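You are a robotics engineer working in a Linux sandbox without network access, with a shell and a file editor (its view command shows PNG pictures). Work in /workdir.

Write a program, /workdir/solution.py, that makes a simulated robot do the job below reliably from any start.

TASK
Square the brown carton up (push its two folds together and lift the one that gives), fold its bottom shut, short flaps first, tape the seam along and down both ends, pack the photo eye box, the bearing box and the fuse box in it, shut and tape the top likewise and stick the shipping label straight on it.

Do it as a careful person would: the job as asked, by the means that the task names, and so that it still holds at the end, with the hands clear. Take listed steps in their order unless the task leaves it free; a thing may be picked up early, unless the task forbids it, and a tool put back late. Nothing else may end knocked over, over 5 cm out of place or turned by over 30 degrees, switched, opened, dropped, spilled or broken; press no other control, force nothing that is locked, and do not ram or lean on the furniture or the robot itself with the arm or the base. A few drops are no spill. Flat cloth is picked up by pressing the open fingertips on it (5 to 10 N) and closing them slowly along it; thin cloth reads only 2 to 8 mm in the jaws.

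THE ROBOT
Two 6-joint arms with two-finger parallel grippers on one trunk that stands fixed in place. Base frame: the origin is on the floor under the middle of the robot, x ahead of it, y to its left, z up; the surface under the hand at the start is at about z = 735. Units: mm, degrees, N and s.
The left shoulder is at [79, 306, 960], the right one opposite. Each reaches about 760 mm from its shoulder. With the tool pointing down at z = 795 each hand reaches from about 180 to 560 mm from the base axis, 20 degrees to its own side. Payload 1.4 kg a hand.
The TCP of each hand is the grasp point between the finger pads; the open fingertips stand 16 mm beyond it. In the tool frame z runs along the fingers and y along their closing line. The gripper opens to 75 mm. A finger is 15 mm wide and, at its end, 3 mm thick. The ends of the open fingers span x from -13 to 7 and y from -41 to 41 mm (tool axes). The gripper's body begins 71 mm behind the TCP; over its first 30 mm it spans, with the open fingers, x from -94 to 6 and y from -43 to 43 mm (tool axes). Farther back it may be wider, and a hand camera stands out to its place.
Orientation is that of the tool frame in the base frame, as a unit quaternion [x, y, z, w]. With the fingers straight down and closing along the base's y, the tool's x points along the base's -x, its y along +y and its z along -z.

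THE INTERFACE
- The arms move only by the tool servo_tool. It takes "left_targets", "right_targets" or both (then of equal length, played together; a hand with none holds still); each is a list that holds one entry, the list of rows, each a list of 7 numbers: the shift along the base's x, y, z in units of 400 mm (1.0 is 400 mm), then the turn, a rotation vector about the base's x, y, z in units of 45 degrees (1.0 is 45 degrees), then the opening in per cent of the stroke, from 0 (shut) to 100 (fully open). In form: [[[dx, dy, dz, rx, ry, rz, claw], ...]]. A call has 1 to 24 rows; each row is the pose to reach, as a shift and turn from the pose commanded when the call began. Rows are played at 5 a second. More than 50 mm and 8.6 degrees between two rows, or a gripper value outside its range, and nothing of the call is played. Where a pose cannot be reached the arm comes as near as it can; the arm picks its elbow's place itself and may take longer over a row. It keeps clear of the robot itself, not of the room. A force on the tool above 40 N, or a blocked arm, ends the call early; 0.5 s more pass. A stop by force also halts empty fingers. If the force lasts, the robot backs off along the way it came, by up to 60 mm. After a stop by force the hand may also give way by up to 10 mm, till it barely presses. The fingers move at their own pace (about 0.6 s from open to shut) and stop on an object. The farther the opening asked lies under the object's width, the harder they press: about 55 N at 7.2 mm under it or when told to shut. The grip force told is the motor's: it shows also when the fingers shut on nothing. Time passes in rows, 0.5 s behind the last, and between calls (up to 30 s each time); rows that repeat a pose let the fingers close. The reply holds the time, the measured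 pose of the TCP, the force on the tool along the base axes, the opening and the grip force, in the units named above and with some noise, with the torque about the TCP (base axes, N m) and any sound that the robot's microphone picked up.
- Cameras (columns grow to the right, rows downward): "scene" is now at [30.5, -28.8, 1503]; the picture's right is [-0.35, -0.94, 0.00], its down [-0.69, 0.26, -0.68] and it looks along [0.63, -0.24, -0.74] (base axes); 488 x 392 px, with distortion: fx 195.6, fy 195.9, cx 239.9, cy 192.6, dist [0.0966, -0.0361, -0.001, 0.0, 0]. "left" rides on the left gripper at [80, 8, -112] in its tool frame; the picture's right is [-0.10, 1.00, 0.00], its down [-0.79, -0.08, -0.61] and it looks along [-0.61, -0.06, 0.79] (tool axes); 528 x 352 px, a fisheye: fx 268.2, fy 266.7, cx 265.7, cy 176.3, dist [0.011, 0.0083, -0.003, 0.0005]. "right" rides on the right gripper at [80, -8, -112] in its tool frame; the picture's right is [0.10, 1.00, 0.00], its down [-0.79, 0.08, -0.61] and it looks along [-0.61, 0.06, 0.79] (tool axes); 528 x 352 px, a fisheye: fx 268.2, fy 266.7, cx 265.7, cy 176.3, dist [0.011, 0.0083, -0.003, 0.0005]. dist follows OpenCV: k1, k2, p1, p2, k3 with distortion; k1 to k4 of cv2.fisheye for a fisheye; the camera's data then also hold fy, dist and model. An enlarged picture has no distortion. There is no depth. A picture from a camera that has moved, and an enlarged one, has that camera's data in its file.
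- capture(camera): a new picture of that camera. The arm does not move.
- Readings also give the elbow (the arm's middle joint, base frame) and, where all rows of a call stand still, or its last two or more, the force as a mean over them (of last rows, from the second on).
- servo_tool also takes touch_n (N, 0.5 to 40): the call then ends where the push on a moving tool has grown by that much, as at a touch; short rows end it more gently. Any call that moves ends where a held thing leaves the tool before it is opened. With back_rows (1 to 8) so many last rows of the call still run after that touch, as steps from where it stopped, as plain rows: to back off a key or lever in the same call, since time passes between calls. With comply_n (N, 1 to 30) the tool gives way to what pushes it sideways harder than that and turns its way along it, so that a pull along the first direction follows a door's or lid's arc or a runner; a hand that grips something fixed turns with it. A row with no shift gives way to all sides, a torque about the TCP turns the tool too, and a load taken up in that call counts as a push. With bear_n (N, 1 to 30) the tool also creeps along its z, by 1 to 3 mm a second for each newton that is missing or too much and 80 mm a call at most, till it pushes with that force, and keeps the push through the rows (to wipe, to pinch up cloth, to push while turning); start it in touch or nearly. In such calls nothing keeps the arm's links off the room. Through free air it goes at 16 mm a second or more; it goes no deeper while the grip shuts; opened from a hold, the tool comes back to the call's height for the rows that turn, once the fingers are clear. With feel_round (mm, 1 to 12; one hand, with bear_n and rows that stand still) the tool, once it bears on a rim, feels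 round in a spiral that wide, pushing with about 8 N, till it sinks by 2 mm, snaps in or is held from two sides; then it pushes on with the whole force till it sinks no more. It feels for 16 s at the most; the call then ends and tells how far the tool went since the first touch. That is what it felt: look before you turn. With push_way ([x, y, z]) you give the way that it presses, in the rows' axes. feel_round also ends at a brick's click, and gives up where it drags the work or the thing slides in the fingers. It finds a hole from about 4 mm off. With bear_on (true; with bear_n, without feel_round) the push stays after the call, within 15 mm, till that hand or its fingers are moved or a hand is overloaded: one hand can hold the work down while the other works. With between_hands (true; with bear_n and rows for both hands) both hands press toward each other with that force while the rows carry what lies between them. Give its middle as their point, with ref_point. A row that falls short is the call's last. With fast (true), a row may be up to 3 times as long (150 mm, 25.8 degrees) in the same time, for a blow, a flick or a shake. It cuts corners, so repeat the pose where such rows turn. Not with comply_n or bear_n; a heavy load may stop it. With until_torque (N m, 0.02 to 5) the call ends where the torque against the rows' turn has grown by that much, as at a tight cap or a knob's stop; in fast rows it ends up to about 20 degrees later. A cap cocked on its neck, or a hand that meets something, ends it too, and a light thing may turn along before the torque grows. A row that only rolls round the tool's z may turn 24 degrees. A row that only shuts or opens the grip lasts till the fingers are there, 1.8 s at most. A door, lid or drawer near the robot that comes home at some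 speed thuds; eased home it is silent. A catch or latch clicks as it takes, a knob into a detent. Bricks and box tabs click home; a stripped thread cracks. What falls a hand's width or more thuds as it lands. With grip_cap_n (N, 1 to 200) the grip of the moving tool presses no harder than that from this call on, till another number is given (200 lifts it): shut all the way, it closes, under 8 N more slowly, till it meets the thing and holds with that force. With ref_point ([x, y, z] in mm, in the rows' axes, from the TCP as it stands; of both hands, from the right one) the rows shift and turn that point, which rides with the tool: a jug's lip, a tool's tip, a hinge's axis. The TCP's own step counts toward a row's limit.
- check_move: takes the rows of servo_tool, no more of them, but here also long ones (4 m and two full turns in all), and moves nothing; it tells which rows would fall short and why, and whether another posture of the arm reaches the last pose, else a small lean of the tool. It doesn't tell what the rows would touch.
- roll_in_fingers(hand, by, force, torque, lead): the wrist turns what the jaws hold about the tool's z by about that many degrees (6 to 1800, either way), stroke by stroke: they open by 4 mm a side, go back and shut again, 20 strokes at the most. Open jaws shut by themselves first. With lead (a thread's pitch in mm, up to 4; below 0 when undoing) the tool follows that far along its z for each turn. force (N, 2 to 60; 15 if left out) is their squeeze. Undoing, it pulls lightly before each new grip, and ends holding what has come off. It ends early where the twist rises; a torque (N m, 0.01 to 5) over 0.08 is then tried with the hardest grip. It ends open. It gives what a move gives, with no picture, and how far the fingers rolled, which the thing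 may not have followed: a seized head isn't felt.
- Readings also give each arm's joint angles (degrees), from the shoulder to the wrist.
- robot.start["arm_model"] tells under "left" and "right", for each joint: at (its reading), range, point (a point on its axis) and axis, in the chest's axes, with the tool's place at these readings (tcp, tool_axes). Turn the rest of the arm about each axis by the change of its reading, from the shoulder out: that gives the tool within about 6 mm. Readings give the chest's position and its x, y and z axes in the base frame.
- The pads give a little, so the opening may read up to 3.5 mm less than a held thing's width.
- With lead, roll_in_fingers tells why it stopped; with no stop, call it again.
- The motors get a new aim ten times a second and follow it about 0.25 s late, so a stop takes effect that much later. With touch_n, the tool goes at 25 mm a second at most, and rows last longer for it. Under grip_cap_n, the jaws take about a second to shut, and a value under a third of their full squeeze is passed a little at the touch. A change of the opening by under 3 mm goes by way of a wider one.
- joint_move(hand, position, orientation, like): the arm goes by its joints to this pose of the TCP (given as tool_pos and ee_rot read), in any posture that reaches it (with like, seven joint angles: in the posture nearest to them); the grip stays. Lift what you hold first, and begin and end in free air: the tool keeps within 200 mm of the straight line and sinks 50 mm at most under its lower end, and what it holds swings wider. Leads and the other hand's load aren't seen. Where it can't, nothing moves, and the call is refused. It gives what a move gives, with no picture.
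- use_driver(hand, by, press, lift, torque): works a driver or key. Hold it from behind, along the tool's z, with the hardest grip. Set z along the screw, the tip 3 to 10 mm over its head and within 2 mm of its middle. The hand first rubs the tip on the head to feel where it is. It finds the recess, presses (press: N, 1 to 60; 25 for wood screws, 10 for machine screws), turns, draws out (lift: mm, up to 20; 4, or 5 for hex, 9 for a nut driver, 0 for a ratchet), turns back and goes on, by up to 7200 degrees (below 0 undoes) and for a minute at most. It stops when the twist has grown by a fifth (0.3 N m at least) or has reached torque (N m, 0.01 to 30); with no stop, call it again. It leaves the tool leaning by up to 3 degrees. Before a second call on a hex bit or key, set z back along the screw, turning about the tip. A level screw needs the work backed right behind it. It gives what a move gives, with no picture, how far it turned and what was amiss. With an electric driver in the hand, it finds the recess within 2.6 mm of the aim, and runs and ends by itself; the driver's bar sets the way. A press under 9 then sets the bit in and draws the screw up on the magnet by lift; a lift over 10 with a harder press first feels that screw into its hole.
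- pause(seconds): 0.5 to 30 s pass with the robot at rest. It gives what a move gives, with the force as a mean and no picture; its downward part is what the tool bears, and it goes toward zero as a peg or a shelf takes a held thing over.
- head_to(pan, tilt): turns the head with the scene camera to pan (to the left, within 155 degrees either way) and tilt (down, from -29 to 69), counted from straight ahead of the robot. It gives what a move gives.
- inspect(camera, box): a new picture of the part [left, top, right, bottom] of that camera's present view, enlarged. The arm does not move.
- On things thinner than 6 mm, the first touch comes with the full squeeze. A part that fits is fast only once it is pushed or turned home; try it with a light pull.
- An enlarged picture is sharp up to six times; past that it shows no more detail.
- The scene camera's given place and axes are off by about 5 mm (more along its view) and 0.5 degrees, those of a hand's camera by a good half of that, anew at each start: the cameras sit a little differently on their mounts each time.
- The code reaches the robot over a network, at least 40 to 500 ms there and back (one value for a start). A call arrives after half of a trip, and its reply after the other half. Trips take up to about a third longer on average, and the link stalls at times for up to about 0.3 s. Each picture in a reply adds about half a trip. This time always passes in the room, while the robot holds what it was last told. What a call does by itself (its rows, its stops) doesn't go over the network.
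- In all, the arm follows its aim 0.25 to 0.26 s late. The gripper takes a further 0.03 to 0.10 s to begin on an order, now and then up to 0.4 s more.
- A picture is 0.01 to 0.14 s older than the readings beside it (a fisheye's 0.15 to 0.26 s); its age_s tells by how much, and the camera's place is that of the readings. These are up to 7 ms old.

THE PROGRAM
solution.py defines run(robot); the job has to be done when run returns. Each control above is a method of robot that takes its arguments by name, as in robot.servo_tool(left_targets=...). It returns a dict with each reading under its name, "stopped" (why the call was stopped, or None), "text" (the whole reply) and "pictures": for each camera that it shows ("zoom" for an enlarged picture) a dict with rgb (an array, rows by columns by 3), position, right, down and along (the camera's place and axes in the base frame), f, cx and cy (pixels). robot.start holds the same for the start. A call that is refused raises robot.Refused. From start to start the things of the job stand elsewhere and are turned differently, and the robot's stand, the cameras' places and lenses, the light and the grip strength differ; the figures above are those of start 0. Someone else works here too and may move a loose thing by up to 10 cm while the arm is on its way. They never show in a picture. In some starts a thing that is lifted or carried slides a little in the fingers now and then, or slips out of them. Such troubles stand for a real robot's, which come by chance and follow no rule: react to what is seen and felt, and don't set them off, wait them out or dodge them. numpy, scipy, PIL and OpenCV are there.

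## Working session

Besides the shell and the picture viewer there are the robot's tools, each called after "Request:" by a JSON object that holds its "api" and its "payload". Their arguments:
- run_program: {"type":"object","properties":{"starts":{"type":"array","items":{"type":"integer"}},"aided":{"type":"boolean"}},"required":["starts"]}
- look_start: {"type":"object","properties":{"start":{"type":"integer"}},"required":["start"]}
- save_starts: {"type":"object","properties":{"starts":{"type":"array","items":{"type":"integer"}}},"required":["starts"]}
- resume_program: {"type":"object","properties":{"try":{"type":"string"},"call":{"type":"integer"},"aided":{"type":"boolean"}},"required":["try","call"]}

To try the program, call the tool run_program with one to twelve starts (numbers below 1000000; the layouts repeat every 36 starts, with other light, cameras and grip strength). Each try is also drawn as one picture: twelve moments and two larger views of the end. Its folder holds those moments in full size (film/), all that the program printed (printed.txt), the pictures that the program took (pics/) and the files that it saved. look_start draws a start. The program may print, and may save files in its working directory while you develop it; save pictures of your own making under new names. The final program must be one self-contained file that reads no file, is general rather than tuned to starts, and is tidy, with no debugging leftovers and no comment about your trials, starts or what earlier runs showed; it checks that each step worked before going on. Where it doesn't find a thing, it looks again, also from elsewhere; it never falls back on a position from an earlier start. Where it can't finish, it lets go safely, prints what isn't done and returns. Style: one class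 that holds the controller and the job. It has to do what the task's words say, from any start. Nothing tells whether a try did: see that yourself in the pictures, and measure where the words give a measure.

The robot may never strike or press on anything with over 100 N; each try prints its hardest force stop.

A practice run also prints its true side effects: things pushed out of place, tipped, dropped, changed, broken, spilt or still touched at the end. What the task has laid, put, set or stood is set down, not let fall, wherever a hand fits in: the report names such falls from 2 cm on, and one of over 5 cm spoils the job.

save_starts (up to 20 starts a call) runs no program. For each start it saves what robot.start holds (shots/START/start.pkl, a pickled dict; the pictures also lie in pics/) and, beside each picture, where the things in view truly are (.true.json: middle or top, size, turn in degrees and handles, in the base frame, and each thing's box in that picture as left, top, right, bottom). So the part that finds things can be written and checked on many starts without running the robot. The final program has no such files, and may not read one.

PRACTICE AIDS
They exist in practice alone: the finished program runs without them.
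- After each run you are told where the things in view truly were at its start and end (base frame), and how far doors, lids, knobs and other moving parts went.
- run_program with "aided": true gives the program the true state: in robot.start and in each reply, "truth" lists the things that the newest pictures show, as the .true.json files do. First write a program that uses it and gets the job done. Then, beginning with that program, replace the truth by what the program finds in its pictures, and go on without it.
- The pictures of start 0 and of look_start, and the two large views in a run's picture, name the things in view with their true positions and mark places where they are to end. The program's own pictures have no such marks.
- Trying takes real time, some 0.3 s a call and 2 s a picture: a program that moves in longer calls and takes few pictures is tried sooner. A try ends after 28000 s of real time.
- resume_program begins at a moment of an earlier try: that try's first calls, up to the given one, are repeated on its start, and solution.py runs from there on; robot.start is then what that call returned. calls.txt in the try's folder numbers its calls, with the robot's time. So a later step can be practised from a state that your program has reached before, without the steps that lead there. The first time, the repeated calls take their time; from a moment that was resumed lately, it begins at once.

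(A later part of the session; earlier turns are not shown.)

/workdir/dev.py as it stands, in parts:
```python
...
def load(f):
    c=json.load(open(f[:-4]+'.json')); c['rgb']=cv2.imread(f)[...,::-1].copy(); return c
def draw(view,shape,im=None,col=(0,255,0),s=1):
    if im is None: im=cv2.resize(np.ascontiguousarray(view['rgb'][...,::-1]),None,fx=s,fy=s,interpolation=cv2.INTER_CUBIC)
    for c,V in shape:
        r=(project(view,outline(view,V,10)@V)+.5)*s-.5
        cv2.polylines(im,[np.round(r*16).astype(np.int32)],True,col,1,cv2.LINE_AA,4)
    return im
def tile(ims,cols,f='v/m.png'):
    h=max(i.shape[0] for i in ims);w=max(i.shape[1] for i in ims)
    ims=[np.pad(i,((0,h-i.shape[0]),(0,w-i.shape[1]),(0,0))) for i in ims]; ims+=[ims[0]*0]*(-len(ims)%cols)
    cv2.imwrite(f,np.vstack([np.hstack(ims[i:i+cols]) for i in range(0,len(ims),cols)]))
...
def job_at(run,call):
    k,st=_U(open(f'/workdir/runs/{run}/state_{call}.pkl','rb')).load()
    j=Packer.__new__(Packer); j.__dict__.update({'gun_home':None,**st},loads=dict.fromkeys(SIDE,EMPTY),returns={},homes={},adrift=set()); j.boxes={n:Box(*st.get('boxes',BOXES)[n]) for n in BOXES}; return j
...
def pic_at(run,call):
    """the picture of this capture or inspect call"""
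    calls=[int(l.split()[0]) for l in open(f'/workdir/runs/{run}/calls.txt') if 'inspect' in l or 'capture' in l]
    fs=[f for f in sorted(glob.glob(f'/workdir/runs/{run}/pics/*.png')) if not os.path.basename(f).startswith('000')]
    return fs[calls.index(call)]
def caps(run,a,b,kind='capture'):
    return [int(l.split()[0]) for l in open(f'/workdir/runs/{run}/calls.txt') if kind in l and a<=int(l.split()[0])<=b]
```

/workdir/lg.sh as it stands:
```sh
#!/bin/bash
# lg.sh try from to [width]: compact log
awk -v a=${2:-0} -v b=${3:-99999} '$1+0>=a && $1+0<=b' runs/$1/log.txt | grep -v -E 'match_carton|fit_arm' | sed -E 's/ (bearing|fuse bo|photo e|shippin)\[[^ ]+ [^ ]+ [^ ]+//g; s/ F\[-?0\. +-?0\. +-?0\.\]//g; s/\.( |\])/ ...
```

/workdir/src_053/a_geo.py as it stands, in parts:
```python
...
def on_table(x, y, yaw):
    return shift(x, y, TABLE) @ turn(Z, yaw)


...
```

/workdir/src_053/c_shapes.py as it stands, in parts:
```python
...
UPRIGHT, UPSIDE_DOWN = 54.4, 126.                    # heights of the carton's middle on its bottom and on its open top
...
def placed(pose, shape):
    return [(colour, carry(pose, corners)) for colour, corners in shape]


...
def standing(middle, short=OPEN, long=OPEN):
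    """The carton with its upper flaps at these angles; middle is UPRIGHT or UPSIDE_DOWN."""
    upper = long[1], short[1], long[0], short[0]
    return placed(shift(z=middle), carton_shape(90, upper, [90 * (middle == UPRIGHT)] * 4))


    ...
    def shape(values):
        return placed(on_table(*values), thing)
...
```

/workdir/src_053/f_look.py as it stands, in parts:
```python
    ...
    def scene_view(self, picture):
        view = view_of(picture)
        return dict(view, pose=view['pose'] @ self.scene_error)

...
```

```bash
cd /workdir && cat src/h_pack.py; cat harness.py
```

```text
    def packing_options(self, name):
        """For each hand and grip that fit in the carton: both, the packing and the picking."""
        box, options = self.boxes[name], []
        for lean in (0, 6, -6, 12, -12, 18, -18, 24):
            grips = [box_grip(box, lean, x) for x in (0, 8, -8, 16, -16) if abs(x) < box.long / 4]
            fits = [(min(cost for cost, _ in action), k, action) for k, action in enumerate(packing(box, grip) for grip in grips) if action]
            if fits:
                _, k, action = min(fits)
                options += [(hand, grips[k], action, picking(box, grips[k], askew=False)) for hand in SIDE]
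        return options

    def pick_costs(self, name, works):
        """A function of the carton's places that gives the cost of each of these works that pick a thing up."""
        place, hull, costs, middles = self.places.pop(name), bounds(self.shape), [], []
        for hand, action in works:
            rates = self.rate(hand, action, place)
            for k in np.argsort(rates)[:3]:
                whole = moved(on_table(*place), chain(action[k][1]))
                balls, radii = self.arm_balls(self.posture(hand, whole.poses)[1], whole.widths, np.vstack([FINGER_BALLS, HAND_BALLS]))
                costs.append(rates[k])
                middles.append(balls)
        self.places[name] = place

        def cost(places):
            gaps = gap(carry(inverse(on_table(*places.T))[:, None, None], np.array(middles)), hull) - radii
            return (costs + dread(gaps.min((-1, -2)), 7)).reshape(len(places), len(works), -1).min(-1)
        return cost

    def wrist_costs(self, hand, action, places):
        """For these places of the carton and each option of packing: the cost of the wrist's coming down on a flap."""
        stands = on_table(*places.T)[..., None, :, :]
        frames = self.posture(hand, stands @ np.array([phases[0].poses[-1] for _, phases in action]))[1]
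        motor = carry(inverse(stands) @ frames[4], WRIST_MOTOR)
        return dread(np.min([gap(motor, corners) for corners in OPEN_WALLS], (0, -1)) - 10, 6)

    def packing_efforts(self, options, places):
        return np.stack([(self.rate(hand, action, places, boxes=0) + self.wrist_costs(hand, action, places)).min(-1)
                         for hand, _, action, _ in options], -1)

    def packing_costs(self, name, options, detour):
        """A function of the carton's places: the costs of the options, and last that of laying the box elsewhere first."""
        box = self.boxes[name]
        straight = self.pick_costs(name, [(hand, pick) for hand, _, _, pick in options])
        anyhow = self.pick_costs(name, [(hand, picking(box, grip)) for hand, grip in box_grips(box)])

        def cost(places):
            packs = self.packing_efforts(options, places)
            return np.column_stack([packs + straight(places), packs.min(1) + detour + np.minimum(anyhow(places).min(1), 25)])
        return cost

    def place_for_packing(self, first, detour):
        """Moves the carton to where the boxes that are left, and most of all the first, are easily packed."""
        costs = {name: self.packing_costs(name, self.packing_options(name), detour) for name in BOXES if name in self.places}
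        shares = {name: 1 if name == first else .6 for name in costs}
        self.bring([], 10, lambda places, _: sum(shares[name] * cost(places).min(1) for name, cost in costs.items()))

    def pack(self, name):
        """Packs a box; one that no hand can take straight to the carton is first laid within reach."""
        for attempt in range(6):
            self.measure()
            if name in self.homes and self.seen_inside(name):
                return
            for other in {name} | set(BOXES) & set(self.places):
                self.refind(other)
            options, detour = self.packing_options(name), 9 + attempt ** 2 * 1.5
            costs = self.packing_costs(name, options, detour)(self.places['carton'][None])[0]
            if costs.min() > 7 and attempt % 3 == 0:
                self.place_for_packing(name, detour)
            elif costs.argmin() == len(options):
                hand, _, _, pick = options[self.packing_efforts(options, self.places['carton']).argmin()]
                self.shift_box(name, lambda spots: self.effort([(hand, pick)], spots))
            else:
                break
        else:
            raise RuntimeError(f'the {name} is out of reach')
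        hand, grip, action, pick = options[self.choose(costs[:-1])]
        with self.reaching_for(name) as place:
            pick = self.plan(hand, pick, place)
        self.grasp(hand, name, pick, grip)
        if self.opening(hand) > self.boxes[name].wide + 4:
            raise RuntimeError(f'the {name} lies askew in the fingers')
        extras = self.wrist_costs(hand, action, self.places['carton'])
        action = [(cost + extra, phases) for (cost, phases), extra in zip(action, extras)]
        self.set_down(hand, name, self.plan(hand, action, load=self.loads[hand]))

    def label_options(self):
        """The grips that peel best, each for both halves of the top: their own cost, the hand, the grip and the label's frame."""
        grips = [(cost, hand, label_grip(*style)) for hand in SIDE
                 for cost, style in styles({0: 0, 20: .5, -20: .5, 38: 1.5, -38: 1.5, 52: 4, -52: 4}, {90: 0, -90: 0})]
        peels = self.pick_costs('label', [(hand, peeling(grip)) for _, hand, grip in grips])(NOWHERE)[0]
        return [(*grips[k], shift(0, side, UPRIGHT + HALF_HEIGHTS[0] + BOARD))
                for k in np.argsort(peels + [cost for cost, _, _ in grips])[:10] for side in (30, -30)]

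    def lay_label(self):
        """One hand peels the label off and lays it on; the other holds its far end till the fingers are out."""
        def holder(hand, stick):
            return [corners for joints in self.posture(hand, chain(stick[2:]).poses[[0, -1]])[0] for corners in self.arm_blocks(hand, joints)]

        def option_costs(places):
            return peels(places).T + [cost + self.effort([(hand, sticking(frame, grip))], places) for cost, hand, grip, frame in options]

        def wishes(places, _):
            pins = {hand: self.effort([(OTHER[hand], pinning(options[0][3] @ shift(y=-30))[::4])], places) for hand in SIDE}
            return (option_costs(places) + [pins[hand] for _, hand, _, _ in options]).min(0)
        self.measure()
        if self.label_on_top() is not None:
            return
        self.refind('label')
        options = self.label_options()
        peels = self.pick_costs('label', [(hand, peeling(grip)) for _, hand, grip, _ in options])
        self.facing(0)
        self.bring([], 0, wishes, by_flap=False)
        place = self.places['carton']
        costs = option_costs(place[None])[:, 0]
        for k in np.nonzero(costs < 60)[0]:
            _, hand, grip, frame = options[k]
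            blocks = holder(hand, self.plan(hand, sticking(frame, grip)))
            costs[k] += min(self.rate(OTHER[hand], pinning(frame), place, blocks=blocks).min(), 60 - costs[k])
        _, hand, grip, frame = options[self.choose(costs)]
        with self.reaching_for('label') as place:
            peel = {hand: self.plan(hand, peeling(grip), place)}
        stick = {hand: self.plan(hand, sticking(frame, grip))}
        pin = {OTHER[hand]: self.plan(OTHER[hand], pinning(frame), blocks=holder(hand, stick[hand]))}
        self.approach(peel)
        self.phase(peel, 1, 10, 2)
        if length(self.miss(hand, peel[hand][1])) > 12:
            raise RuntimeError('the hand does not get to the label')
        self.phase(peel, 2, hold=5)
        self.phase(peel, 3, 7)
        self.approach(stick)
        self.phase(stick, 1, 6, 2)
        self.approach(pin)
        self.phase(stick, 2, 6, 2)
        self.phase(stick, 3, hold=3)
        self.phase(stick, 4, 8)
        self.phase(pin, 1)
        self.measure()
        if self.label_on_top() is None:
            raise RuntimeError('the label is not on the carton')

    def press_label(self):
        self.measure()
        place = self.label_on_top()
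        if place is None:
            raise RuntimeError('the label is not on the carton')
        action = dabbing(shift(*place[:2], UPRIGHT + HALF_HEIGHTS[0] + BOARD) @ turn(Z, place[2]))
        hand = min(SIDE, key=lambda hand: self.effort([(hand, action)], self.places['carton']))
        self.approach({hand: self.plan(hand, action)}, 14)
        self.measure()
        place = self.label_on_top()
        if place is None or abs(place[2]) > 10:
            raise RuntimeError('the label does not lie straight')

    def steps(self):
        shut = [('fold the short flaps', self.fold_short_flaps), ('fold the long flaps and tape the seam', self.tape_shut)]
        return [('find the things', self.survey), ('locate the hands', self.calibrate), ('make room', self.clear_table),
                ('square the carton up', self.square_up), ('stand it bottom up', self.stand_up), *((f'{name} of the bottom', step) for name, step in shut),
                ('lay it on end', self.lay_on_end), ('set it upright', self.set_upright),
                *((f'pack the {name}', lambda name=name: self.pack(name)) for name in BOXES),
                *((f'{name} of the top', step) for name, step in shut),
                ('put the tape gun back', self.return_gun), ('lay the label on', self.lay_label), ('press the label on', self.press_label)]

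    def run(self):
        steps = self.steps()
        try:
            while steps:
                self.retry(steps[0][1], tries=6)
                del steps[0]
        except (RuntimeError, self.robot.Refused) as trouble:
            print(f'Stopped: {trouble}. Not done:', '; '.join(name for name, _ in steps))


def run(robot):
    Packer(robot).run()


# ======== development harness
import pickle, time, traceback
np.set_printoptions(precision=1, suppress=True, linewidth=200)
class Counting:
    def __init__(s, robot, n): s.robot = robot; s.n = n; s.start = robot.start; s.Refused = robot.Refused; s.truth = {}; s.now = []; s.t = 0
    def __getattr__(s, k):
        f = getattr(s.robot, k)
        def g(**a):
            s.n += 1
            try: r = f(**a)
            except s.Refused as e: LOG(f'REFUSED {k} {e}'); raise
            s.t = r.get('time_s', s.t)
            js = lambda: ' '.join(str([round(v) for v in r.get(h + '_joint angles', [])]) for h in SIDE)
            if r.get('stopped'): LOG(f'STOP {k} {r["stopped"][:90]} {js()}')
            if r.get('heard'): LOG(f'heard {r["heard"]}')
            if 'out of reach' in r.get('text', ''): LOG('REACH ' + r['text'][r['text'].index('out of reach') - 11:][:260].replace('\n', ' ') + js())
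            if k in ('inspect', 'capture'): s.now = r.get('truth') or []; s.truth.update({t['name']: t for t in s.now})
            return r
        return g
def LOG(t):
    with open('log.txt', 'a') as f: f.write(f'{C.n:4d} {C.t:4.0f} {time.process_time():4.0f} {t}\n')
def traced(name, after=None, before=None):
    f = getattr(Packer, name)
    def g(s, *a, **k):
        if before: LOG(f'{name} {before(s, *a, **k)}')
        r = f(s, *a, **k)
        if after:
            t = after(s, r, *a, **k)
            if t: LOG(f'{name}: {t}')
        return r
    setattr(Packer, name, g)
def angles():
    o = [''.join(w[0] for w in t['name'].split()[2:]).replace('bw', 'Bw') + f"={t['now']:.0f}" for t in C.now if 'now' in t]
    o += [f"{t['name'][:7]}{[round(v) for v in t['centre']]}y{t['yaw']:.0f}t{t['tilt']}" for t in C.now if t['name'] in ('brown carton', 'shipping label', *BOXES)]
    return ' '.join(sorted(o))
TRUE = {'carton': 'brown carton', 'label': 'shipping label', 'tape gun': 'red tape gun', 'leaflet': 'carton leaflet'}
def versus(s, n):
    t = C.truth.get(TRUE.get(n, n)); return f"{n} {s.places.get(n)} true {t and (t['centre'], t['yaw'], t['tilt'])}"
traced('survey', lambda s, r: f'edges {s.near} {s.left}\n' + '\n'.join('      ' + versus(s, n) for n in s.places))
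traced('fit_arm', lambda s, r, h: f'{h} {len(s.sightings[h])} {s.errors[h]}')
traced('measure', lambda s, r, *a: f"{r} {s.places['carton']} {angles()}")
_match = Packer.match
def match(*a):
    r = _match(*a); LOG(f'match_carton {r[0]} {r[1]:.2f}'); return r
Packer.match = staticmethod(match)
for _n in ('tape_cover', 'label_on_top', 'seen_inside'): traced(_n, lambda s, r, *a: f'{r}')
traced('push_box', lambda s, r, n: f'{n} {s.places[n]}')
traced('measure_corner', lambda s, r: f"{s.corner:.1f} {s.places['carton']} {angles()}")
traced('refind', lambda s, r, n: versus(s, n) + ' ON SIDE' * (s.boxes.get(n) != BOXES.get(n)))
traced('confirm', lambda s, r, h, n: f'{2 * six_of(inverse(on_table(*s.places[n])) @ r @ on_table(*s.places[n]))[[0, 1, 5]]}')
traced('follow', lambda s, r, ways, *a, **k: ' | '.join(f"{h[0]} {origin(w.poses[-1]).round()} e{(origin(s.tip(h)) - origin(w.poses[-1])).round()} F{w.forces[-1].round()} w{s.opening(h):.0f}" for h, w in ways.items()))
for _n in ('slide', 'haul'): traced(_n, before=lambda s, g, *a: f"{s.places['carton']} -> {g}")
traced('drag', before=lambda s, h, n, p, w, g: f"{h} {n} {s.places[n]} -> {g}")
traced('squeeze', before=lambda s, m, g, *a, **k: f"half {m[1]:.0f} {s.places['carton']} -> {g}")
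traced('shift_box', lambda s, r, n, d: f'{n} {s.places[n]}')
def rolled(s, r, tape, hold):
    F = inverse(on_table(*s.places['carton'])); p = s.loads['right'].point; now = carry(F @ s.tip('right'), p[None])[0]; aim_ = carry(F @ tape.poses[-1], p[None])[0]
    extra = ''
    if abs(aim_[0]) > 120 and aim_[2] < s.middle + HALF_HEIGHTS[0] and len(tape.poses) > 3:
        s.zoom((*s.places['carton'][:2], 880), 560)
        extra = angles() + ' GUN ' + str([(t['centre'], t['yaw'], t['tilt']) for t in C.now if t['name'] == 'red tape gun']) + ' FL ' + str([t['centre'] for t in C.now if 'long' in t['name'] and 'centre' in t])
    return f"roller {aim_.round()} e{(now - aim_).round()} turn {six_of(F @ s.tip('right') @ inverse(tape.poses[-1]) @ inverse(F))[3:].round()} {extra}"
traced('roll', rolled)
traced('trim', lambda s, r, h, w, *a: f'{origin(r)} left {s.miss(h, w)}')
_choose = Packer.choose_gun_grip
def choose(s):
    r = _choose(s); s.grip_ = r[0]; LOG(f'gun grip {origin(r[0])} tilt {bearing(-r[0][2, 2], r[0][0, 2]):.0f} cost {r[2]:.1f}'); return r
Packer.choose_gun_grip = choose
traced('gun_seat', lambda s, r: f"{r[1]} {six_of(inverse(s.returns['right'][2]) @ r[0])}")
_set_down = Packer.set_down
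def set_down(s, hand, name, phases, place=None):
    follow, n = s.follow, [0]
    def spy(ways, *a, **k):
        follow(ways, *a, **k)
        if a == (10, 2) and (origin(s.tip(hand)) - origin(phases[0].poses[-1]))[2] >= 11 and not n[0]:
            n[0] = 1; s.zoom(origin(s.tip(hand)) + 60 * Z, 450); s.hand_view(hand)
            LOG(f'HIGH {name} q {s.read_joints(hand)} lag {s.command[hand][:6] - s.read_joints(hand)} local {six_of(inverse(on_table(*s.places["carton"])) @ s.tip(hand) @ inverse(DOWN))} {angles()}')
    s.follow = spy
    try: return _set_down(s, hand, name, phases, place)
    finally: del s.follow
Packer.set_down = set_down
traced('break_open', lambda s, r, p: f"{r} span {length(origin(s.tip('left')) - origin(s.tip('right'))):.1f}")
traced('let_go', before=lambda s: traceback.format_exc(limit=-1).strip().split('\n')[-1])
_plan = Packer.plan
def plan(s, hand, action, start=None, goal=None, load=EMPTY, blocks=()):
    c = s.rate(hand, action, s.places['carton'] if start is None else start, goal, load, blocks=blocks)
    if c.min() > 8: LOG(f'plan {hand} cost {c.min():.1f} option {c.argmin()}')
    return _plan(s, hand, action, start, goal, load, blocks)
Packer.plan = plan
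def run(robot):
    global C
    C = Counting(robot, RESUME[1] if RESUME else 0); first = 0
    if RESUME:
        job = Packer.__new__(Packer); first, state = pickle.load(open(f'/workdir/runs/{RESUME[0]}/state_{RESUME[1]}.pkl', 'rb')); job.__dict__.update({'gun_home': None, 'seated': None, **state}, robot=C, loads=dict.fromkeys(SIDE, EMPTY), returns={}, adrift=set()); job.boxes = {n: Box(*state.get('boxes', BOXES)[n]) for n in BOXES}; first -= 10 <= first < 15 and RESUME[0] < '043'
    else: job = Packer(C)
    todo = job.steps()
    def wrapped(k, name, step):
        def g():
            state = {a: v for a, v in job.__dict__.items() if a not in ('robot', 'steps', 'loads', 'returns', 'seated')}
            state['sight'] = None; state['boxes'] = {n: tuple(b) for n, b in job.boxes.items()}
            if state['scene']: state['scene'] = {a: v for a, v in state['scene'].items() if a not in ('rgb', 'chroma', 'tints')}
            state['reading'] = {a: v for a, v in state['reading'].items() if a != 'pictures'}
            pickle.dump((k, state), open(f'state_{C.n}.pkl', 'wb')); LOG(f'==== {k} {name}'); step()
        return g
    job.steps = lambda: [(n, wrapped(k, n, f)) for k, (n, f) in enumerate(todo)][first:UPTO]
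    try: job.run()
    except Exception: LOG(traceback.format_exc()); print(traceback.format_exc()[-600:])
    try:
        job.zoom((*job.places['carton'][:2], 800), 450); C.capture(camera='scene')
        LOG('final ' + angles() + str([(t['centre'], t['yaw']) for t in C.now if t['name'] in ('red tape gun', 'label feeder')]))
        if C.now: job.stand_back(PARKED); C.head_to(pan=150., tilt=0.)
    except Exception: pass
    LOG('end')
```

```bash
cd /workdir && cat > q1.py <<'E'
from dev import *
run='053_start80'
ims=[cv2.imread(pic_at(run,c)) for c in caps(run,328,400,'inspect')[:4]]
ims=[cv2.resize(i,(640,514)) for i in ims]
tile(ims,2)
E
python q1.py; cat runs/053_start80/printed.txt | tail -5; ./lg.sh 053_start80 265 315 150 | grep -E '====|measure|refind|HIGH|trim|haul|drag'
```

```text
Stopped: stopped in row 13 (right hand): the force on the tool passed its limit at 42 N (the readings are from after the stop); the commanded pose is now the measured one. Not done: fold the short flaps of the top; fold the long flaps and tape the seam of the top; put the tape gun back; lay the label on; press the label on
 265 658 63 measure: 0 [351.5 0.3 22.5] Bw=89 brown c[391, -72, 849]y-66t91
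 265 658 63 ==== 8 set it upright
 266 658 63 measure: 0 [351.5 0.3 22.4] Bw=89 brown c[391, -72, 849]y-66t91
 276 695 65 measure: 0 [342.6 -6 17.9] brown c[377, -82, 787]y-161t90
 276 695 65 ==== 9 pack the photo eye box
 277 695 65 measure: 0 [342.8 -6.2 17.9] brown c[377, -82, 787]y-161t90
 278 695 65 refind: bearing box [401 247.5 56.2] true ([407.0, 243.0, 750.0], 147.0, 0)
 279 695 65 refind: photo eye box [435.6 -206 -86.2] true ([448.0, -208.0, 754.0], -85.0, 0)
 280 695 65 refind: fuse box [557.8 244.7 -64.7] true ([565.0, 243.0, 748.0], -64.0, 0)
 291 722 65 trim: [0 0 0] left [-1.8 -0.6 1.4]
 294 729 66 ==== 10 pack the bearing box
 296 734 66 measure: 0 [342.7 -7 17.9] brown c[377, -83, 787]y-161t90
 297 734 66 refind: bearing box [401 247.4 56.2] true ([407.0, 243.0, 750.0], 147.0, 0)
 298 734 66 refind: fuse box [557.8 244.7 -64.7] true ([565.0, 243.0, 748.0], -64.0, 0)
 308 756 66 trim: [0 0 0] left [0.9 0.4 3.1]
 311 764 66 ==== 11 pack the fuse box
 313 769 66 measure: 0 [343.8 -6.3 17.1] brown c[376, -83, 787]y-162t90
 314 769 66 refind: fuse box [557.8 244.7 -64.8] true ([565.0, 243.0, 748.0], -64.0, 0)
```

View /workdir/v/m.png

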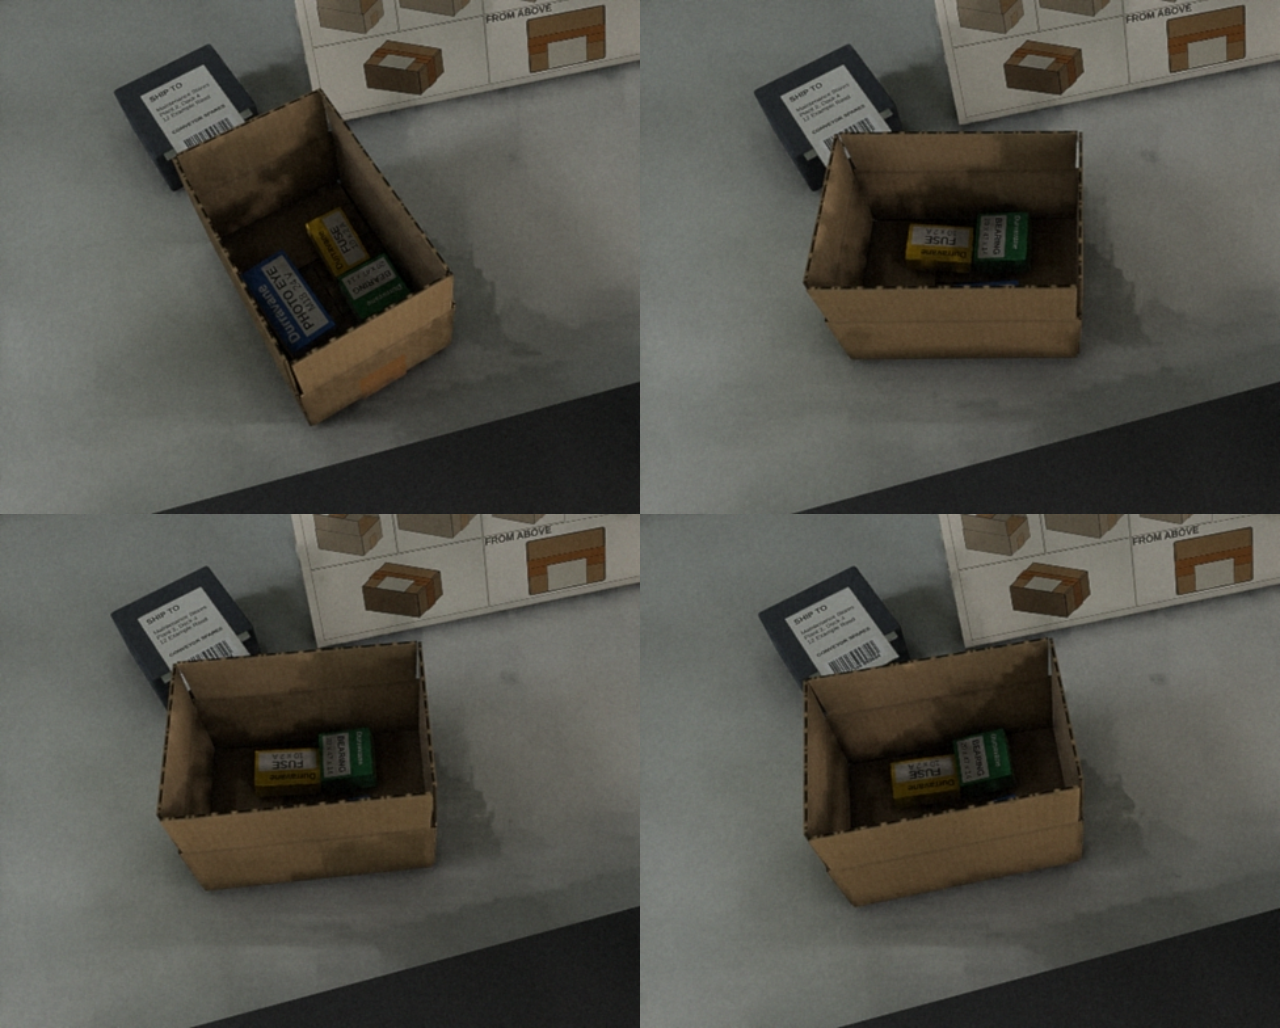

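```bash
cd /workdir && for d in runs/05[123]_start*; do n=$(grep -c 'short flap' $d/log.txt); echo -n "$(basename $d) f=$(grep -c 'RuntimeError.*short flap' $d/log.txt) "; awk '/==== 12/{f=1} f&&/measure:/{l=$0} f&&/follow.*\|/{print l; exit}' $d/log.txt | sed -E 's/ (bearing|fuse bo|photo e|shippin|brown c)\[[^ ]+ [^ ]+ [^ ]+//g; s/ +/ /g' | cut -c14-200; done; grep -A8 -m1 '==== 5' runs/053_start80/log.txt | cut -c1-200;  ./lg.sh 053_start80 142 160 150
```

```text
051_start104 f=0 easure: 0 [ 371.3 -28.9 -118. ] ltf=1 lw=88 rtf=-0
051_start11 f=0 easure: 0 [ 351.9 -76.6 -108.9] rtf=1 rw=88
051_start26 f=0 051_start27 f=0  measure: 0 [ 352. -196.2 -104.1] Bw=92 bbf=90 btf=1 fbf=90 ftf=-1 lbf=90 ltf=-1 lw=88 rtf=-2
051_start3 f=0 measure: 0 [ 428.1 -112.2 -115.1] ftf=0 rbf=90 rtf=1 rw=88
051_start34 f=0 measure: 0 [ 477.7 -171.9 -88. ] btf=-0 fbf=90 ftf=-0 lbf=90 ltf=-1 lw=87
051_start43 f=0 measure: 0 [ 367.2 -37. -111.7] ltf=-1 lw=88 rtf=0
051_start73 f=0 easure: 0 [ 359.1 -76.8 -113.5] btf=-1 lbf=90 ltf=1 lw=88
051_start76 f=0 easure: 0 [ 472. -181.7 -89.7] Bw=91 bbf=90 btf=-0 ftf=0 rbf=90 rtf=-1 rw=89
051_start80 f=0 easure: 0 [ 361. -93.5 -112.7] btf=-1 lbf=90 ltf=-1 lw=88
051_start84 f=0 easure: 0 [ 418. -81.2 -114.3] ftf=-1 rbf=90 rtf=1 rw=88
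051_start88 f=0 easure: 0 [310.5 -46.5 -98.5] ltf=1 lw=89 rtf=0
052_start110 f=0 easure: 0 [ 403.3 16.7 -111.5] rtf=-1 rw=88
052_start114 f=0 easure: 0 [427.2 -19.6 -72.3] ltf=1 lw=88 rtf=-1
052_start118 f=0 easure: 0 [ 389.6 -25.8 -114.8] ltf=-1 lw=88
052_start121 f=0 easure: 0 [ 401.5 -54.5 -118. ] ltf=1 lw=88
052_start123 f=0 easure: 0 [ 386.7 -125.4 -116.3] Bw=92 btf=0 ftf=-2 lbf=90 ltf=1 lw=88
052_start125 f=0 easure: 0 [ 365.2 -80. -113.2] btf=-0 lbf=90 ltf=1 lw=88
052_start126 f=0 easure: 0 [ 447.7 -121.1 -111. ] ftf=-1 lbf=90 ltf=1 lw=88
052_start128 f=0 easure: 0 [338.3 -17.1 -99.1] ltf=-1 lw=88 rtf=1 rw=88
052_start129 f=0 easure: 0 [ 348.2 -98. -103. ] btf=-1 ftf=-1 rbf=90 rtf=-1 rw=88
052_start130 f=0 easure: 0 [ 392.7 -68.1 -119. ] btf=1 lbf=90 ltf=-1 lw=89
052_start132 f=0 easure: 0 [ 407.2 -50.3 -116.3] ltf=1 lw=88
052_start133 f=0 easure: 0 [ 361. -27.4 -115.4] ltf=1 rtf=-0
053_start129 f=0 053_start132 f=0 easure: 0 [ 397.8 -46.1 -118.1] ltf=-1 lw=88
053_start28 f=0 easure: 0 [ 370.4 -32.3 -119.4] ltf=-1 lw=88 rtf=0
053_start29 f=0 053_start30 f=0 measure: 0 [ 454.3 -68.8 -111.1] ltf=1 lw=88
053_start31 f=0 easure: 0 [ 413.1 -7.4 -115.2] ltf=-2 rtf=-0
053_start33 f=0 easure: 0 [ 392.1 -107.3 -117.8] btf=1 ftf=-2 lbf=90 ltf=1 lw=88
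053_start34 f=0 measure: 0 [ 470.8 -179.6 -94.8] Bw=93 bbf=90 btf=-0 ftf=0 rbf=90 rtf=1 rw=87
053_start35 f=0 easure: 0 [ 405.8 -37.3 -117.9] ltf=-2 lw=88 rtf=-0
053_start73 f=0 easure: 0 [ 359.4 -116.1 -114.3] Bw=92 btf=1 ftf=-2 lbf=90 ltf=1 lw=88
053_start76 f=0  measure: 0 [ 468.3 -177.2 -97.2] btf=1 ftf=-0 lbf=90 ltf=-1 lw=88
053_start80 f=4 easure: 0 [ 352.6 -10.5 -104.7] ltf=1 rtf=1 rw=91
 142  332   37 ==== 5 fold the short flaps of the bottom
 143  332   37 match_carton [325.6   8.7 -86.4   6. ] 0.69
 143  332   37 measure: 0 [325.6   8.7 -86.4] bearing[407, 243, 750]y147t0 brown c[255, 8, 861]y-85t90 fuse bo[565, 243, 748]y-64t0 lbf=-0 ltf=1 lw=84 photo e[516, -66, 754]y-89t0 rbf=0 rw=84 shippin[
 145  338   39 follow: l [281. 164. 946.] e[ 1. -0.  2.] F[0. 0. 0.] w75 | r [ 300. -151.  946.] e[-0.  1.  2.] F[0. 0. 0.] w75
 146  341   39 follow: r [ 300. -142.  880.] e[ 1. -0.  2.] F[0. 0. 0.] w75
 147  345   39 STOP servo_tool stopped in row 19 (left hand): the held thing left the tool; the commanded pose is now the [29, 7, 0, 123, 38, 80, 35] [13, 4, 0, 124, 38, 63, 12]
 150  349   39 follow: l [284. 109. 859.] e[-0.  1.  3.] F[0. 0. 0.] w21 | r [ 300. -142.  880.] e[ 0. -2. -1.] F[0. 0. 0.] w75
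 151  352   39 follow: r [ 300. -151.  946.] e[ 0. -1. -2.] F[0. 0. 0.] w75
 152  356   39 STOP servo_tool stopped in row 19 (right hand): the held thing left the tool; the commanded pose is now th [29, 7, 0, 123, 37, 80, 35] [28, 10, 0, 118, 38, 78, 25]
 142 332 37 measure: 0 [325.6 8.6 -86.3] brown c[255, 8, 861]y-85t90 lw=84 rw=84
 142 332 37 ==== 5 fold the short flaps of the bottom
 143 332 37 measure: 0 [325.6 8.7 -86.4] brown c[255, 8, 861]y-85t90 lw=84 rw=84
 145 338 39 l [281 164 946] e[1 -0 2] w75 | r [300 -151 946] e[-0 1 2] w75
 146 341 39 r [300 -142 880] e[1 -0 2] w75
 147 345 39 STOP servo_tool stopped in row 19 (left hand): the held thing left the tool; the commanded pose is now the [29, 7, 0, 123, 38, 80, 35] [13
 150 349 39 l [284 109 859] e[-0 1 3] w21 | r [300 -142 880] e[0 -2 -1] w75
 151 352 39 r [300 -151 946] e[0 -1 -2] w75
 152 356 39 STOP servo_tool stopped in row 19 (right hand): the held thing left the tool; the commanded pose is now th [29, 7, 0, 123, 37, 80, 35] [28
 155 360 39 r [297 -96 859] e[2 1 6] w23 | l [284 109 859] e[0 1 1] w23
 157 370 39 l [282 143 963] e[-0 0 -3] w74 | r [299 -130 963] e[-1 -1 -2] w74
 159 375 39 measure: 0 [332.9 8.1 -84.1] brown c[265, 0, 861]y-83t90 lbf=100 lw=87 rw=87
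 159 375 39 ==== 6 fold the long flaps and tape the seam of the bottom
 160 375 39 measure: 0 [333.1 8 -84.1] brown c[265, 0, 861]y-83t90 lbf=100 lw=87 rw=87
```

```bash
cd /workdir && cat > q1.py <<'E'
from dev import *
run='053_start80'
im=cv2.imread(pic_at(run,caps(run,328,400,'inspect')[1])); print(im.shape)
h,w=im.shape[:2]
c=im[int(h*.2):int(h*.75),int(w*.22):int(w*.73)]
c=np.clip((c/255.)**.6*255*1.2,0,255).astype(np.uint8)
cv2.imwrite('v/m.png',cv2.resize(c,None,fx=1200/c.shape[1],fy=1200/c.shape[1],interpolation=cv2.INTER_CUBIC))
E
python q1.py; cat src/c_shapes.py | head -90
```

```text
(392, 488, 3)
# ---------------------------------------------------------------- the things of the job

BOARD, CARTON_LENGTH, CARTON_WIDTH, FLAP, SLOT = 3.4, 220., 150., 75., 2.6
HALF_HEIGHTS = (51., 47.5, 51., 47.5)               # of the walls; the long ones come first and third
UPRIGHT, UPSIDE_DOWN = 54.4, 126.                    # heights of the carton's middle on its bottom and on its open top
FLAT = 2.2                                           # angle between the walls of the folded carton
Box = namedtuple('Box', 'colour long wide high weight berth')
BOXES = {'photo eye box': Box('blue', 98., 48., 38., 1., (0, 36)),
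         'bearing box': Box('green', 54., 54., 30., 2.2, (-38, -35)),
         'fuse box': Box('yellow', 66., 40., 26., .5, (39, -33))}
LABEL_LENGTH, LABEL_WIDTH, FEEDER_HEIGHT = 114., 76., 75.


def block(xs, ys, zs):
    return np.array(list(itertools.product(xs, ys, zs)), float)


def drum(x, y, radius, zs, sides=24):
    angles = np.arange(sides) * 360 / sides
    return np.concatenate([np.column_stack([x + radius * cos(angles), y + radius * sin(angles), z + 0 * angles])
                           for z in zs])


def placed(pose, shape):
    return [(colour, carry(pose, corners)) for colour, corners in shape]


def carton_shape(corner=90., upper=(0, 0, 0, 0), lower=(0, 0, 0, 0)):
    """The carton round its middle, x along its length; corner is the angle between its walls."""
    parts, across = [], np.array([cos(corner), sin(corner), 0]) * CARTON_WIDTH / 2
    for k, half in enumerate(HALF_HEIGHTS):
        middle, width = (X * CARTON_LENGTH / 2, CARTON_WIDTH) if k % 2 else (-across, CARTON_LENGTH)
        wall = turn(Z, 180 * (k // 2)) @ shift(*middle) @ turn(Z, corner * (k % 2))
        parts.append(carry(wall, block((-width / 2, width / 2), (-BOARD, 0), (-half, half))))
        flap = block((SLOT - width / 2, width / 2 - SLOT), (-BOARD, 0), (0, FLAP))
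        parts.append(carry(wall @ shift(z=half) @ turn(X, -upper[k]), flap))
        parts.append(carry(wall @ turn(Y, 180) @ shift(z=half) @ turn(X, -lower[k]), flap))
    return [('card', corners) for corners in parts]


def lying_shape(corner):
    """The carton on its lower long wall, round that wall's middle; x points to the folding side."""
    rise = shift(cos(corner) * CARTON_WIDTH / 2, 0, BOARD + sin(corner) * CARTON_WIDTH / 2)
    return placed(rise @ turn(X, 90), carton_shape(corner))


OPEN, SHUT = (0, 0), (90, 90)                        # angles of a pair of flaps; first that of the left hand's flap
SPRUNG = 48                                          # angle of a flap that was held down and let go again


def standing(middle, short=OPEN, long=OPEN):
    """The carton with its upper flaps at these angles; middle is UPRIGHT or UPSIDE_DOWN."""
    upper = long[1], short[1], long[0], short[0]
    return placed(shift(z=middle), carton_shape(90, upper, [90 * (middle == UPRIGHT)] * 4))


ON_END = placed(shift(z=CARTON_LENGTH / 2 + BOARD) @ turn(Y, 90), carton_shape(upper=[90] * 4))


def box_shape(box):
    return [(box.colour, block((-box.long / 2, box.long / 2), (-box.wide / 2, box.wide / 2), (0, box.high)))]


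def on_its_side(box):
    return box._replace(wide=box.high, high=box.wide)


# x points from the free end of the label to its far end
LABEL = [('white', block((-LABEL_LENGTH / 2, LABEL_LENGTH / 2), (-LABEL_WIDTH / 2, LABEL_WIDTH / 2), [FEEDER_HEIGHT]))]


# The tape gun's x runs from its handle to its roller, and its z along the roller.
GUN_REST, HANDLE = 29., 22.                          # height of its middle when it lies on the table; width of its handle
ROLLER, ROLLER_RADIUS = np.array([141.5, -50.5, 0]), 12.
GUN = [('red', np.vstack([block((-150, -21.5), (-28.5, -7.5), (-14, 14)), block((-148, -23.5), (-26, -10), (-16, 16))])),
       ('amber', drum(38, 8.5, 53.5, (-24.4, 24.4))), ('black', drum(*ROLLER[:2], 11.5, (-25, 25), 12))]
GUN_FACE = np.vstack([block(np.arange(-16, 96, 1.5), np.arange(-30, 4, 1.5), [24.4]),       # of the roll and the handle
                      block(range(-36, -17), np.arange(-26, -9, 1.5), [15])])

LEAFLET_FACE = shift(-96.5) @ turn(Y, 29) @ turn(Y, -90)
LEAFLET_PICTURES = np.array([[218, 151, 0], [228, 50, 0], [230, -50, 0], [232, -149, 0], [137, 150, 0], [140, 50, 0],
                             [130, -50, 0], [52, 100, 0], [58, -101, 0]], float)
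LEAFLET = [('card', carry(LEAFLET_FACE, drum(x, y, 30, [0], 8))) for x, y, _ in LEAFLET_PICTURES]


def ring(x, y, z, middle=0):
    """Eight points round a rectangle."""
    return np.delete(block((middle - x, middle, middle + x), (-y, 0, y), [z]), 4, 0)
```

View /workdir/v/m.png

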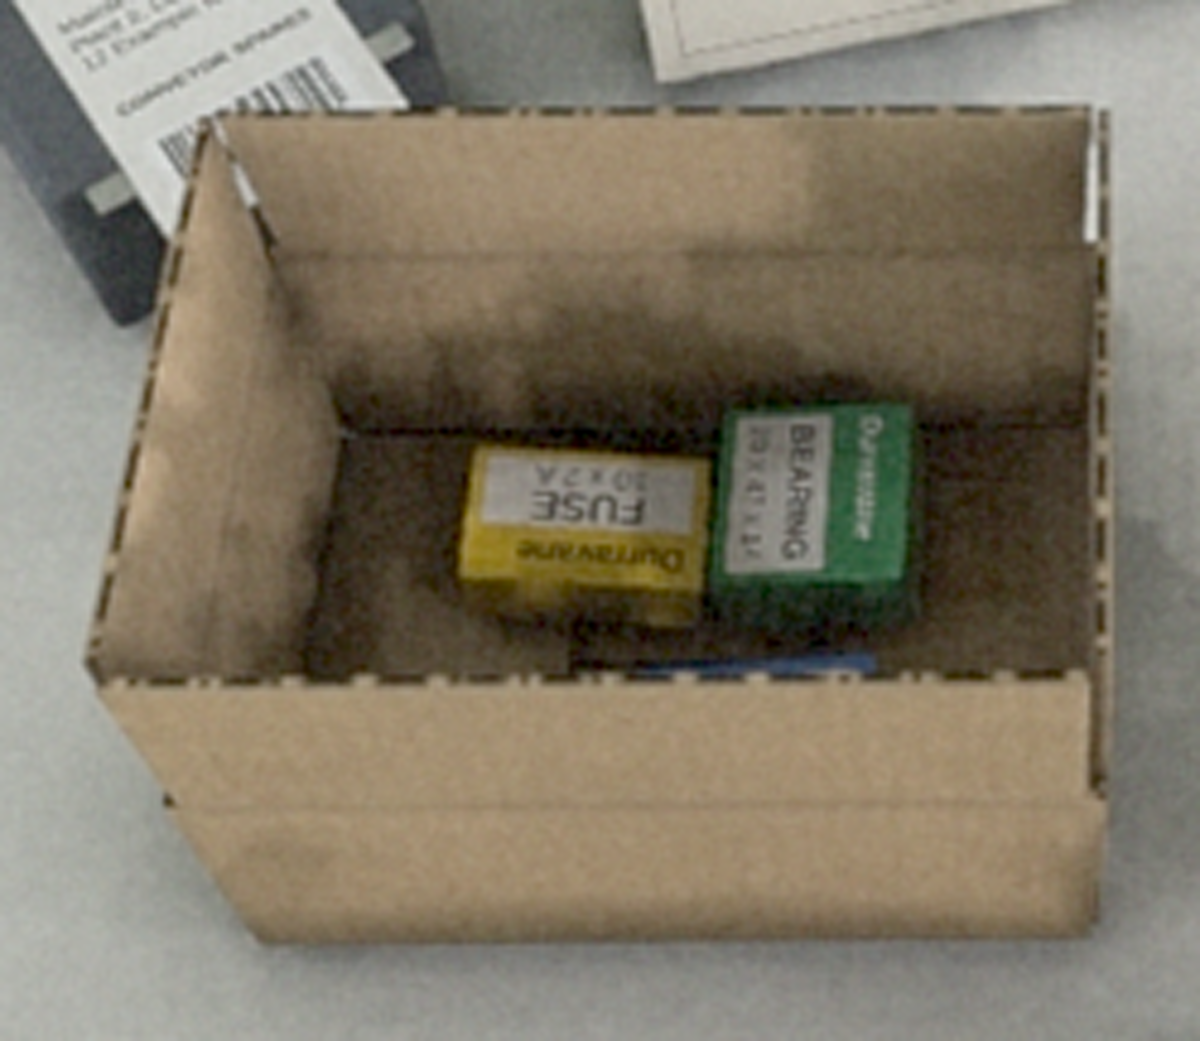

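```bash
cd /workdir && cat src/b_see.py | sed -n 1,186p | grep -n "^def " ; cat > q1.py <<'E'
from dev import *
def flapfit(run,call,state,show=False):
    j=job_at(run,state)
    view=j.scene_view(load(pic_at(run,call)))
    return j,view
run='053_start80'
ims=[]
for call,pl in ((329,[343.7,-6.2,-162.9]),(339,[352.6,-10.5,-104.7]),(351,[357.1,-4.2,-98.1]),(393,[374.8,-8.4,-89.3])):
    c=[c for c in caps(run,call-1,call+2,'inspect')][0]
    j,view=flapfit(run,c,328)
    s=3
    im=cv2.resize(np.ascontiguousarray(view['rgb'][...,::-1]),None,fx=s,fy=s,interpolation=cv2.INTER_CUBIC)
    im=np.clip((im/255.)**.6*255*1.2,0,255).astype(np.uint8)
    im=draw(view,placed(on_table(*pl),standing(UPRIGHT))[1::3],im,s=s)
    ims.append(im[180:1000,280:1120])
tile(ims[:2],2)
E
python q1.py
```

```text
10:def view_of(picture):
23:def tint(view, colour):
40:def project(view, points):
54:def sample(image, pixels, outside=0.):
58:def outline(view, corners, spacing=4):
72:def paint(view, shape):
84:def agreement(view, shape):
93:def climb(score, start, steps, halvings=3):
108:def find_edges(view, shape, reach):
141:def fit(model, start, spread, reaches=(8, 4, 2, 2)):
163:def from_above(view, image, height, xs, ys):
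168:def face(view, shape, reach=70):
179:def locate(view, shape):
```

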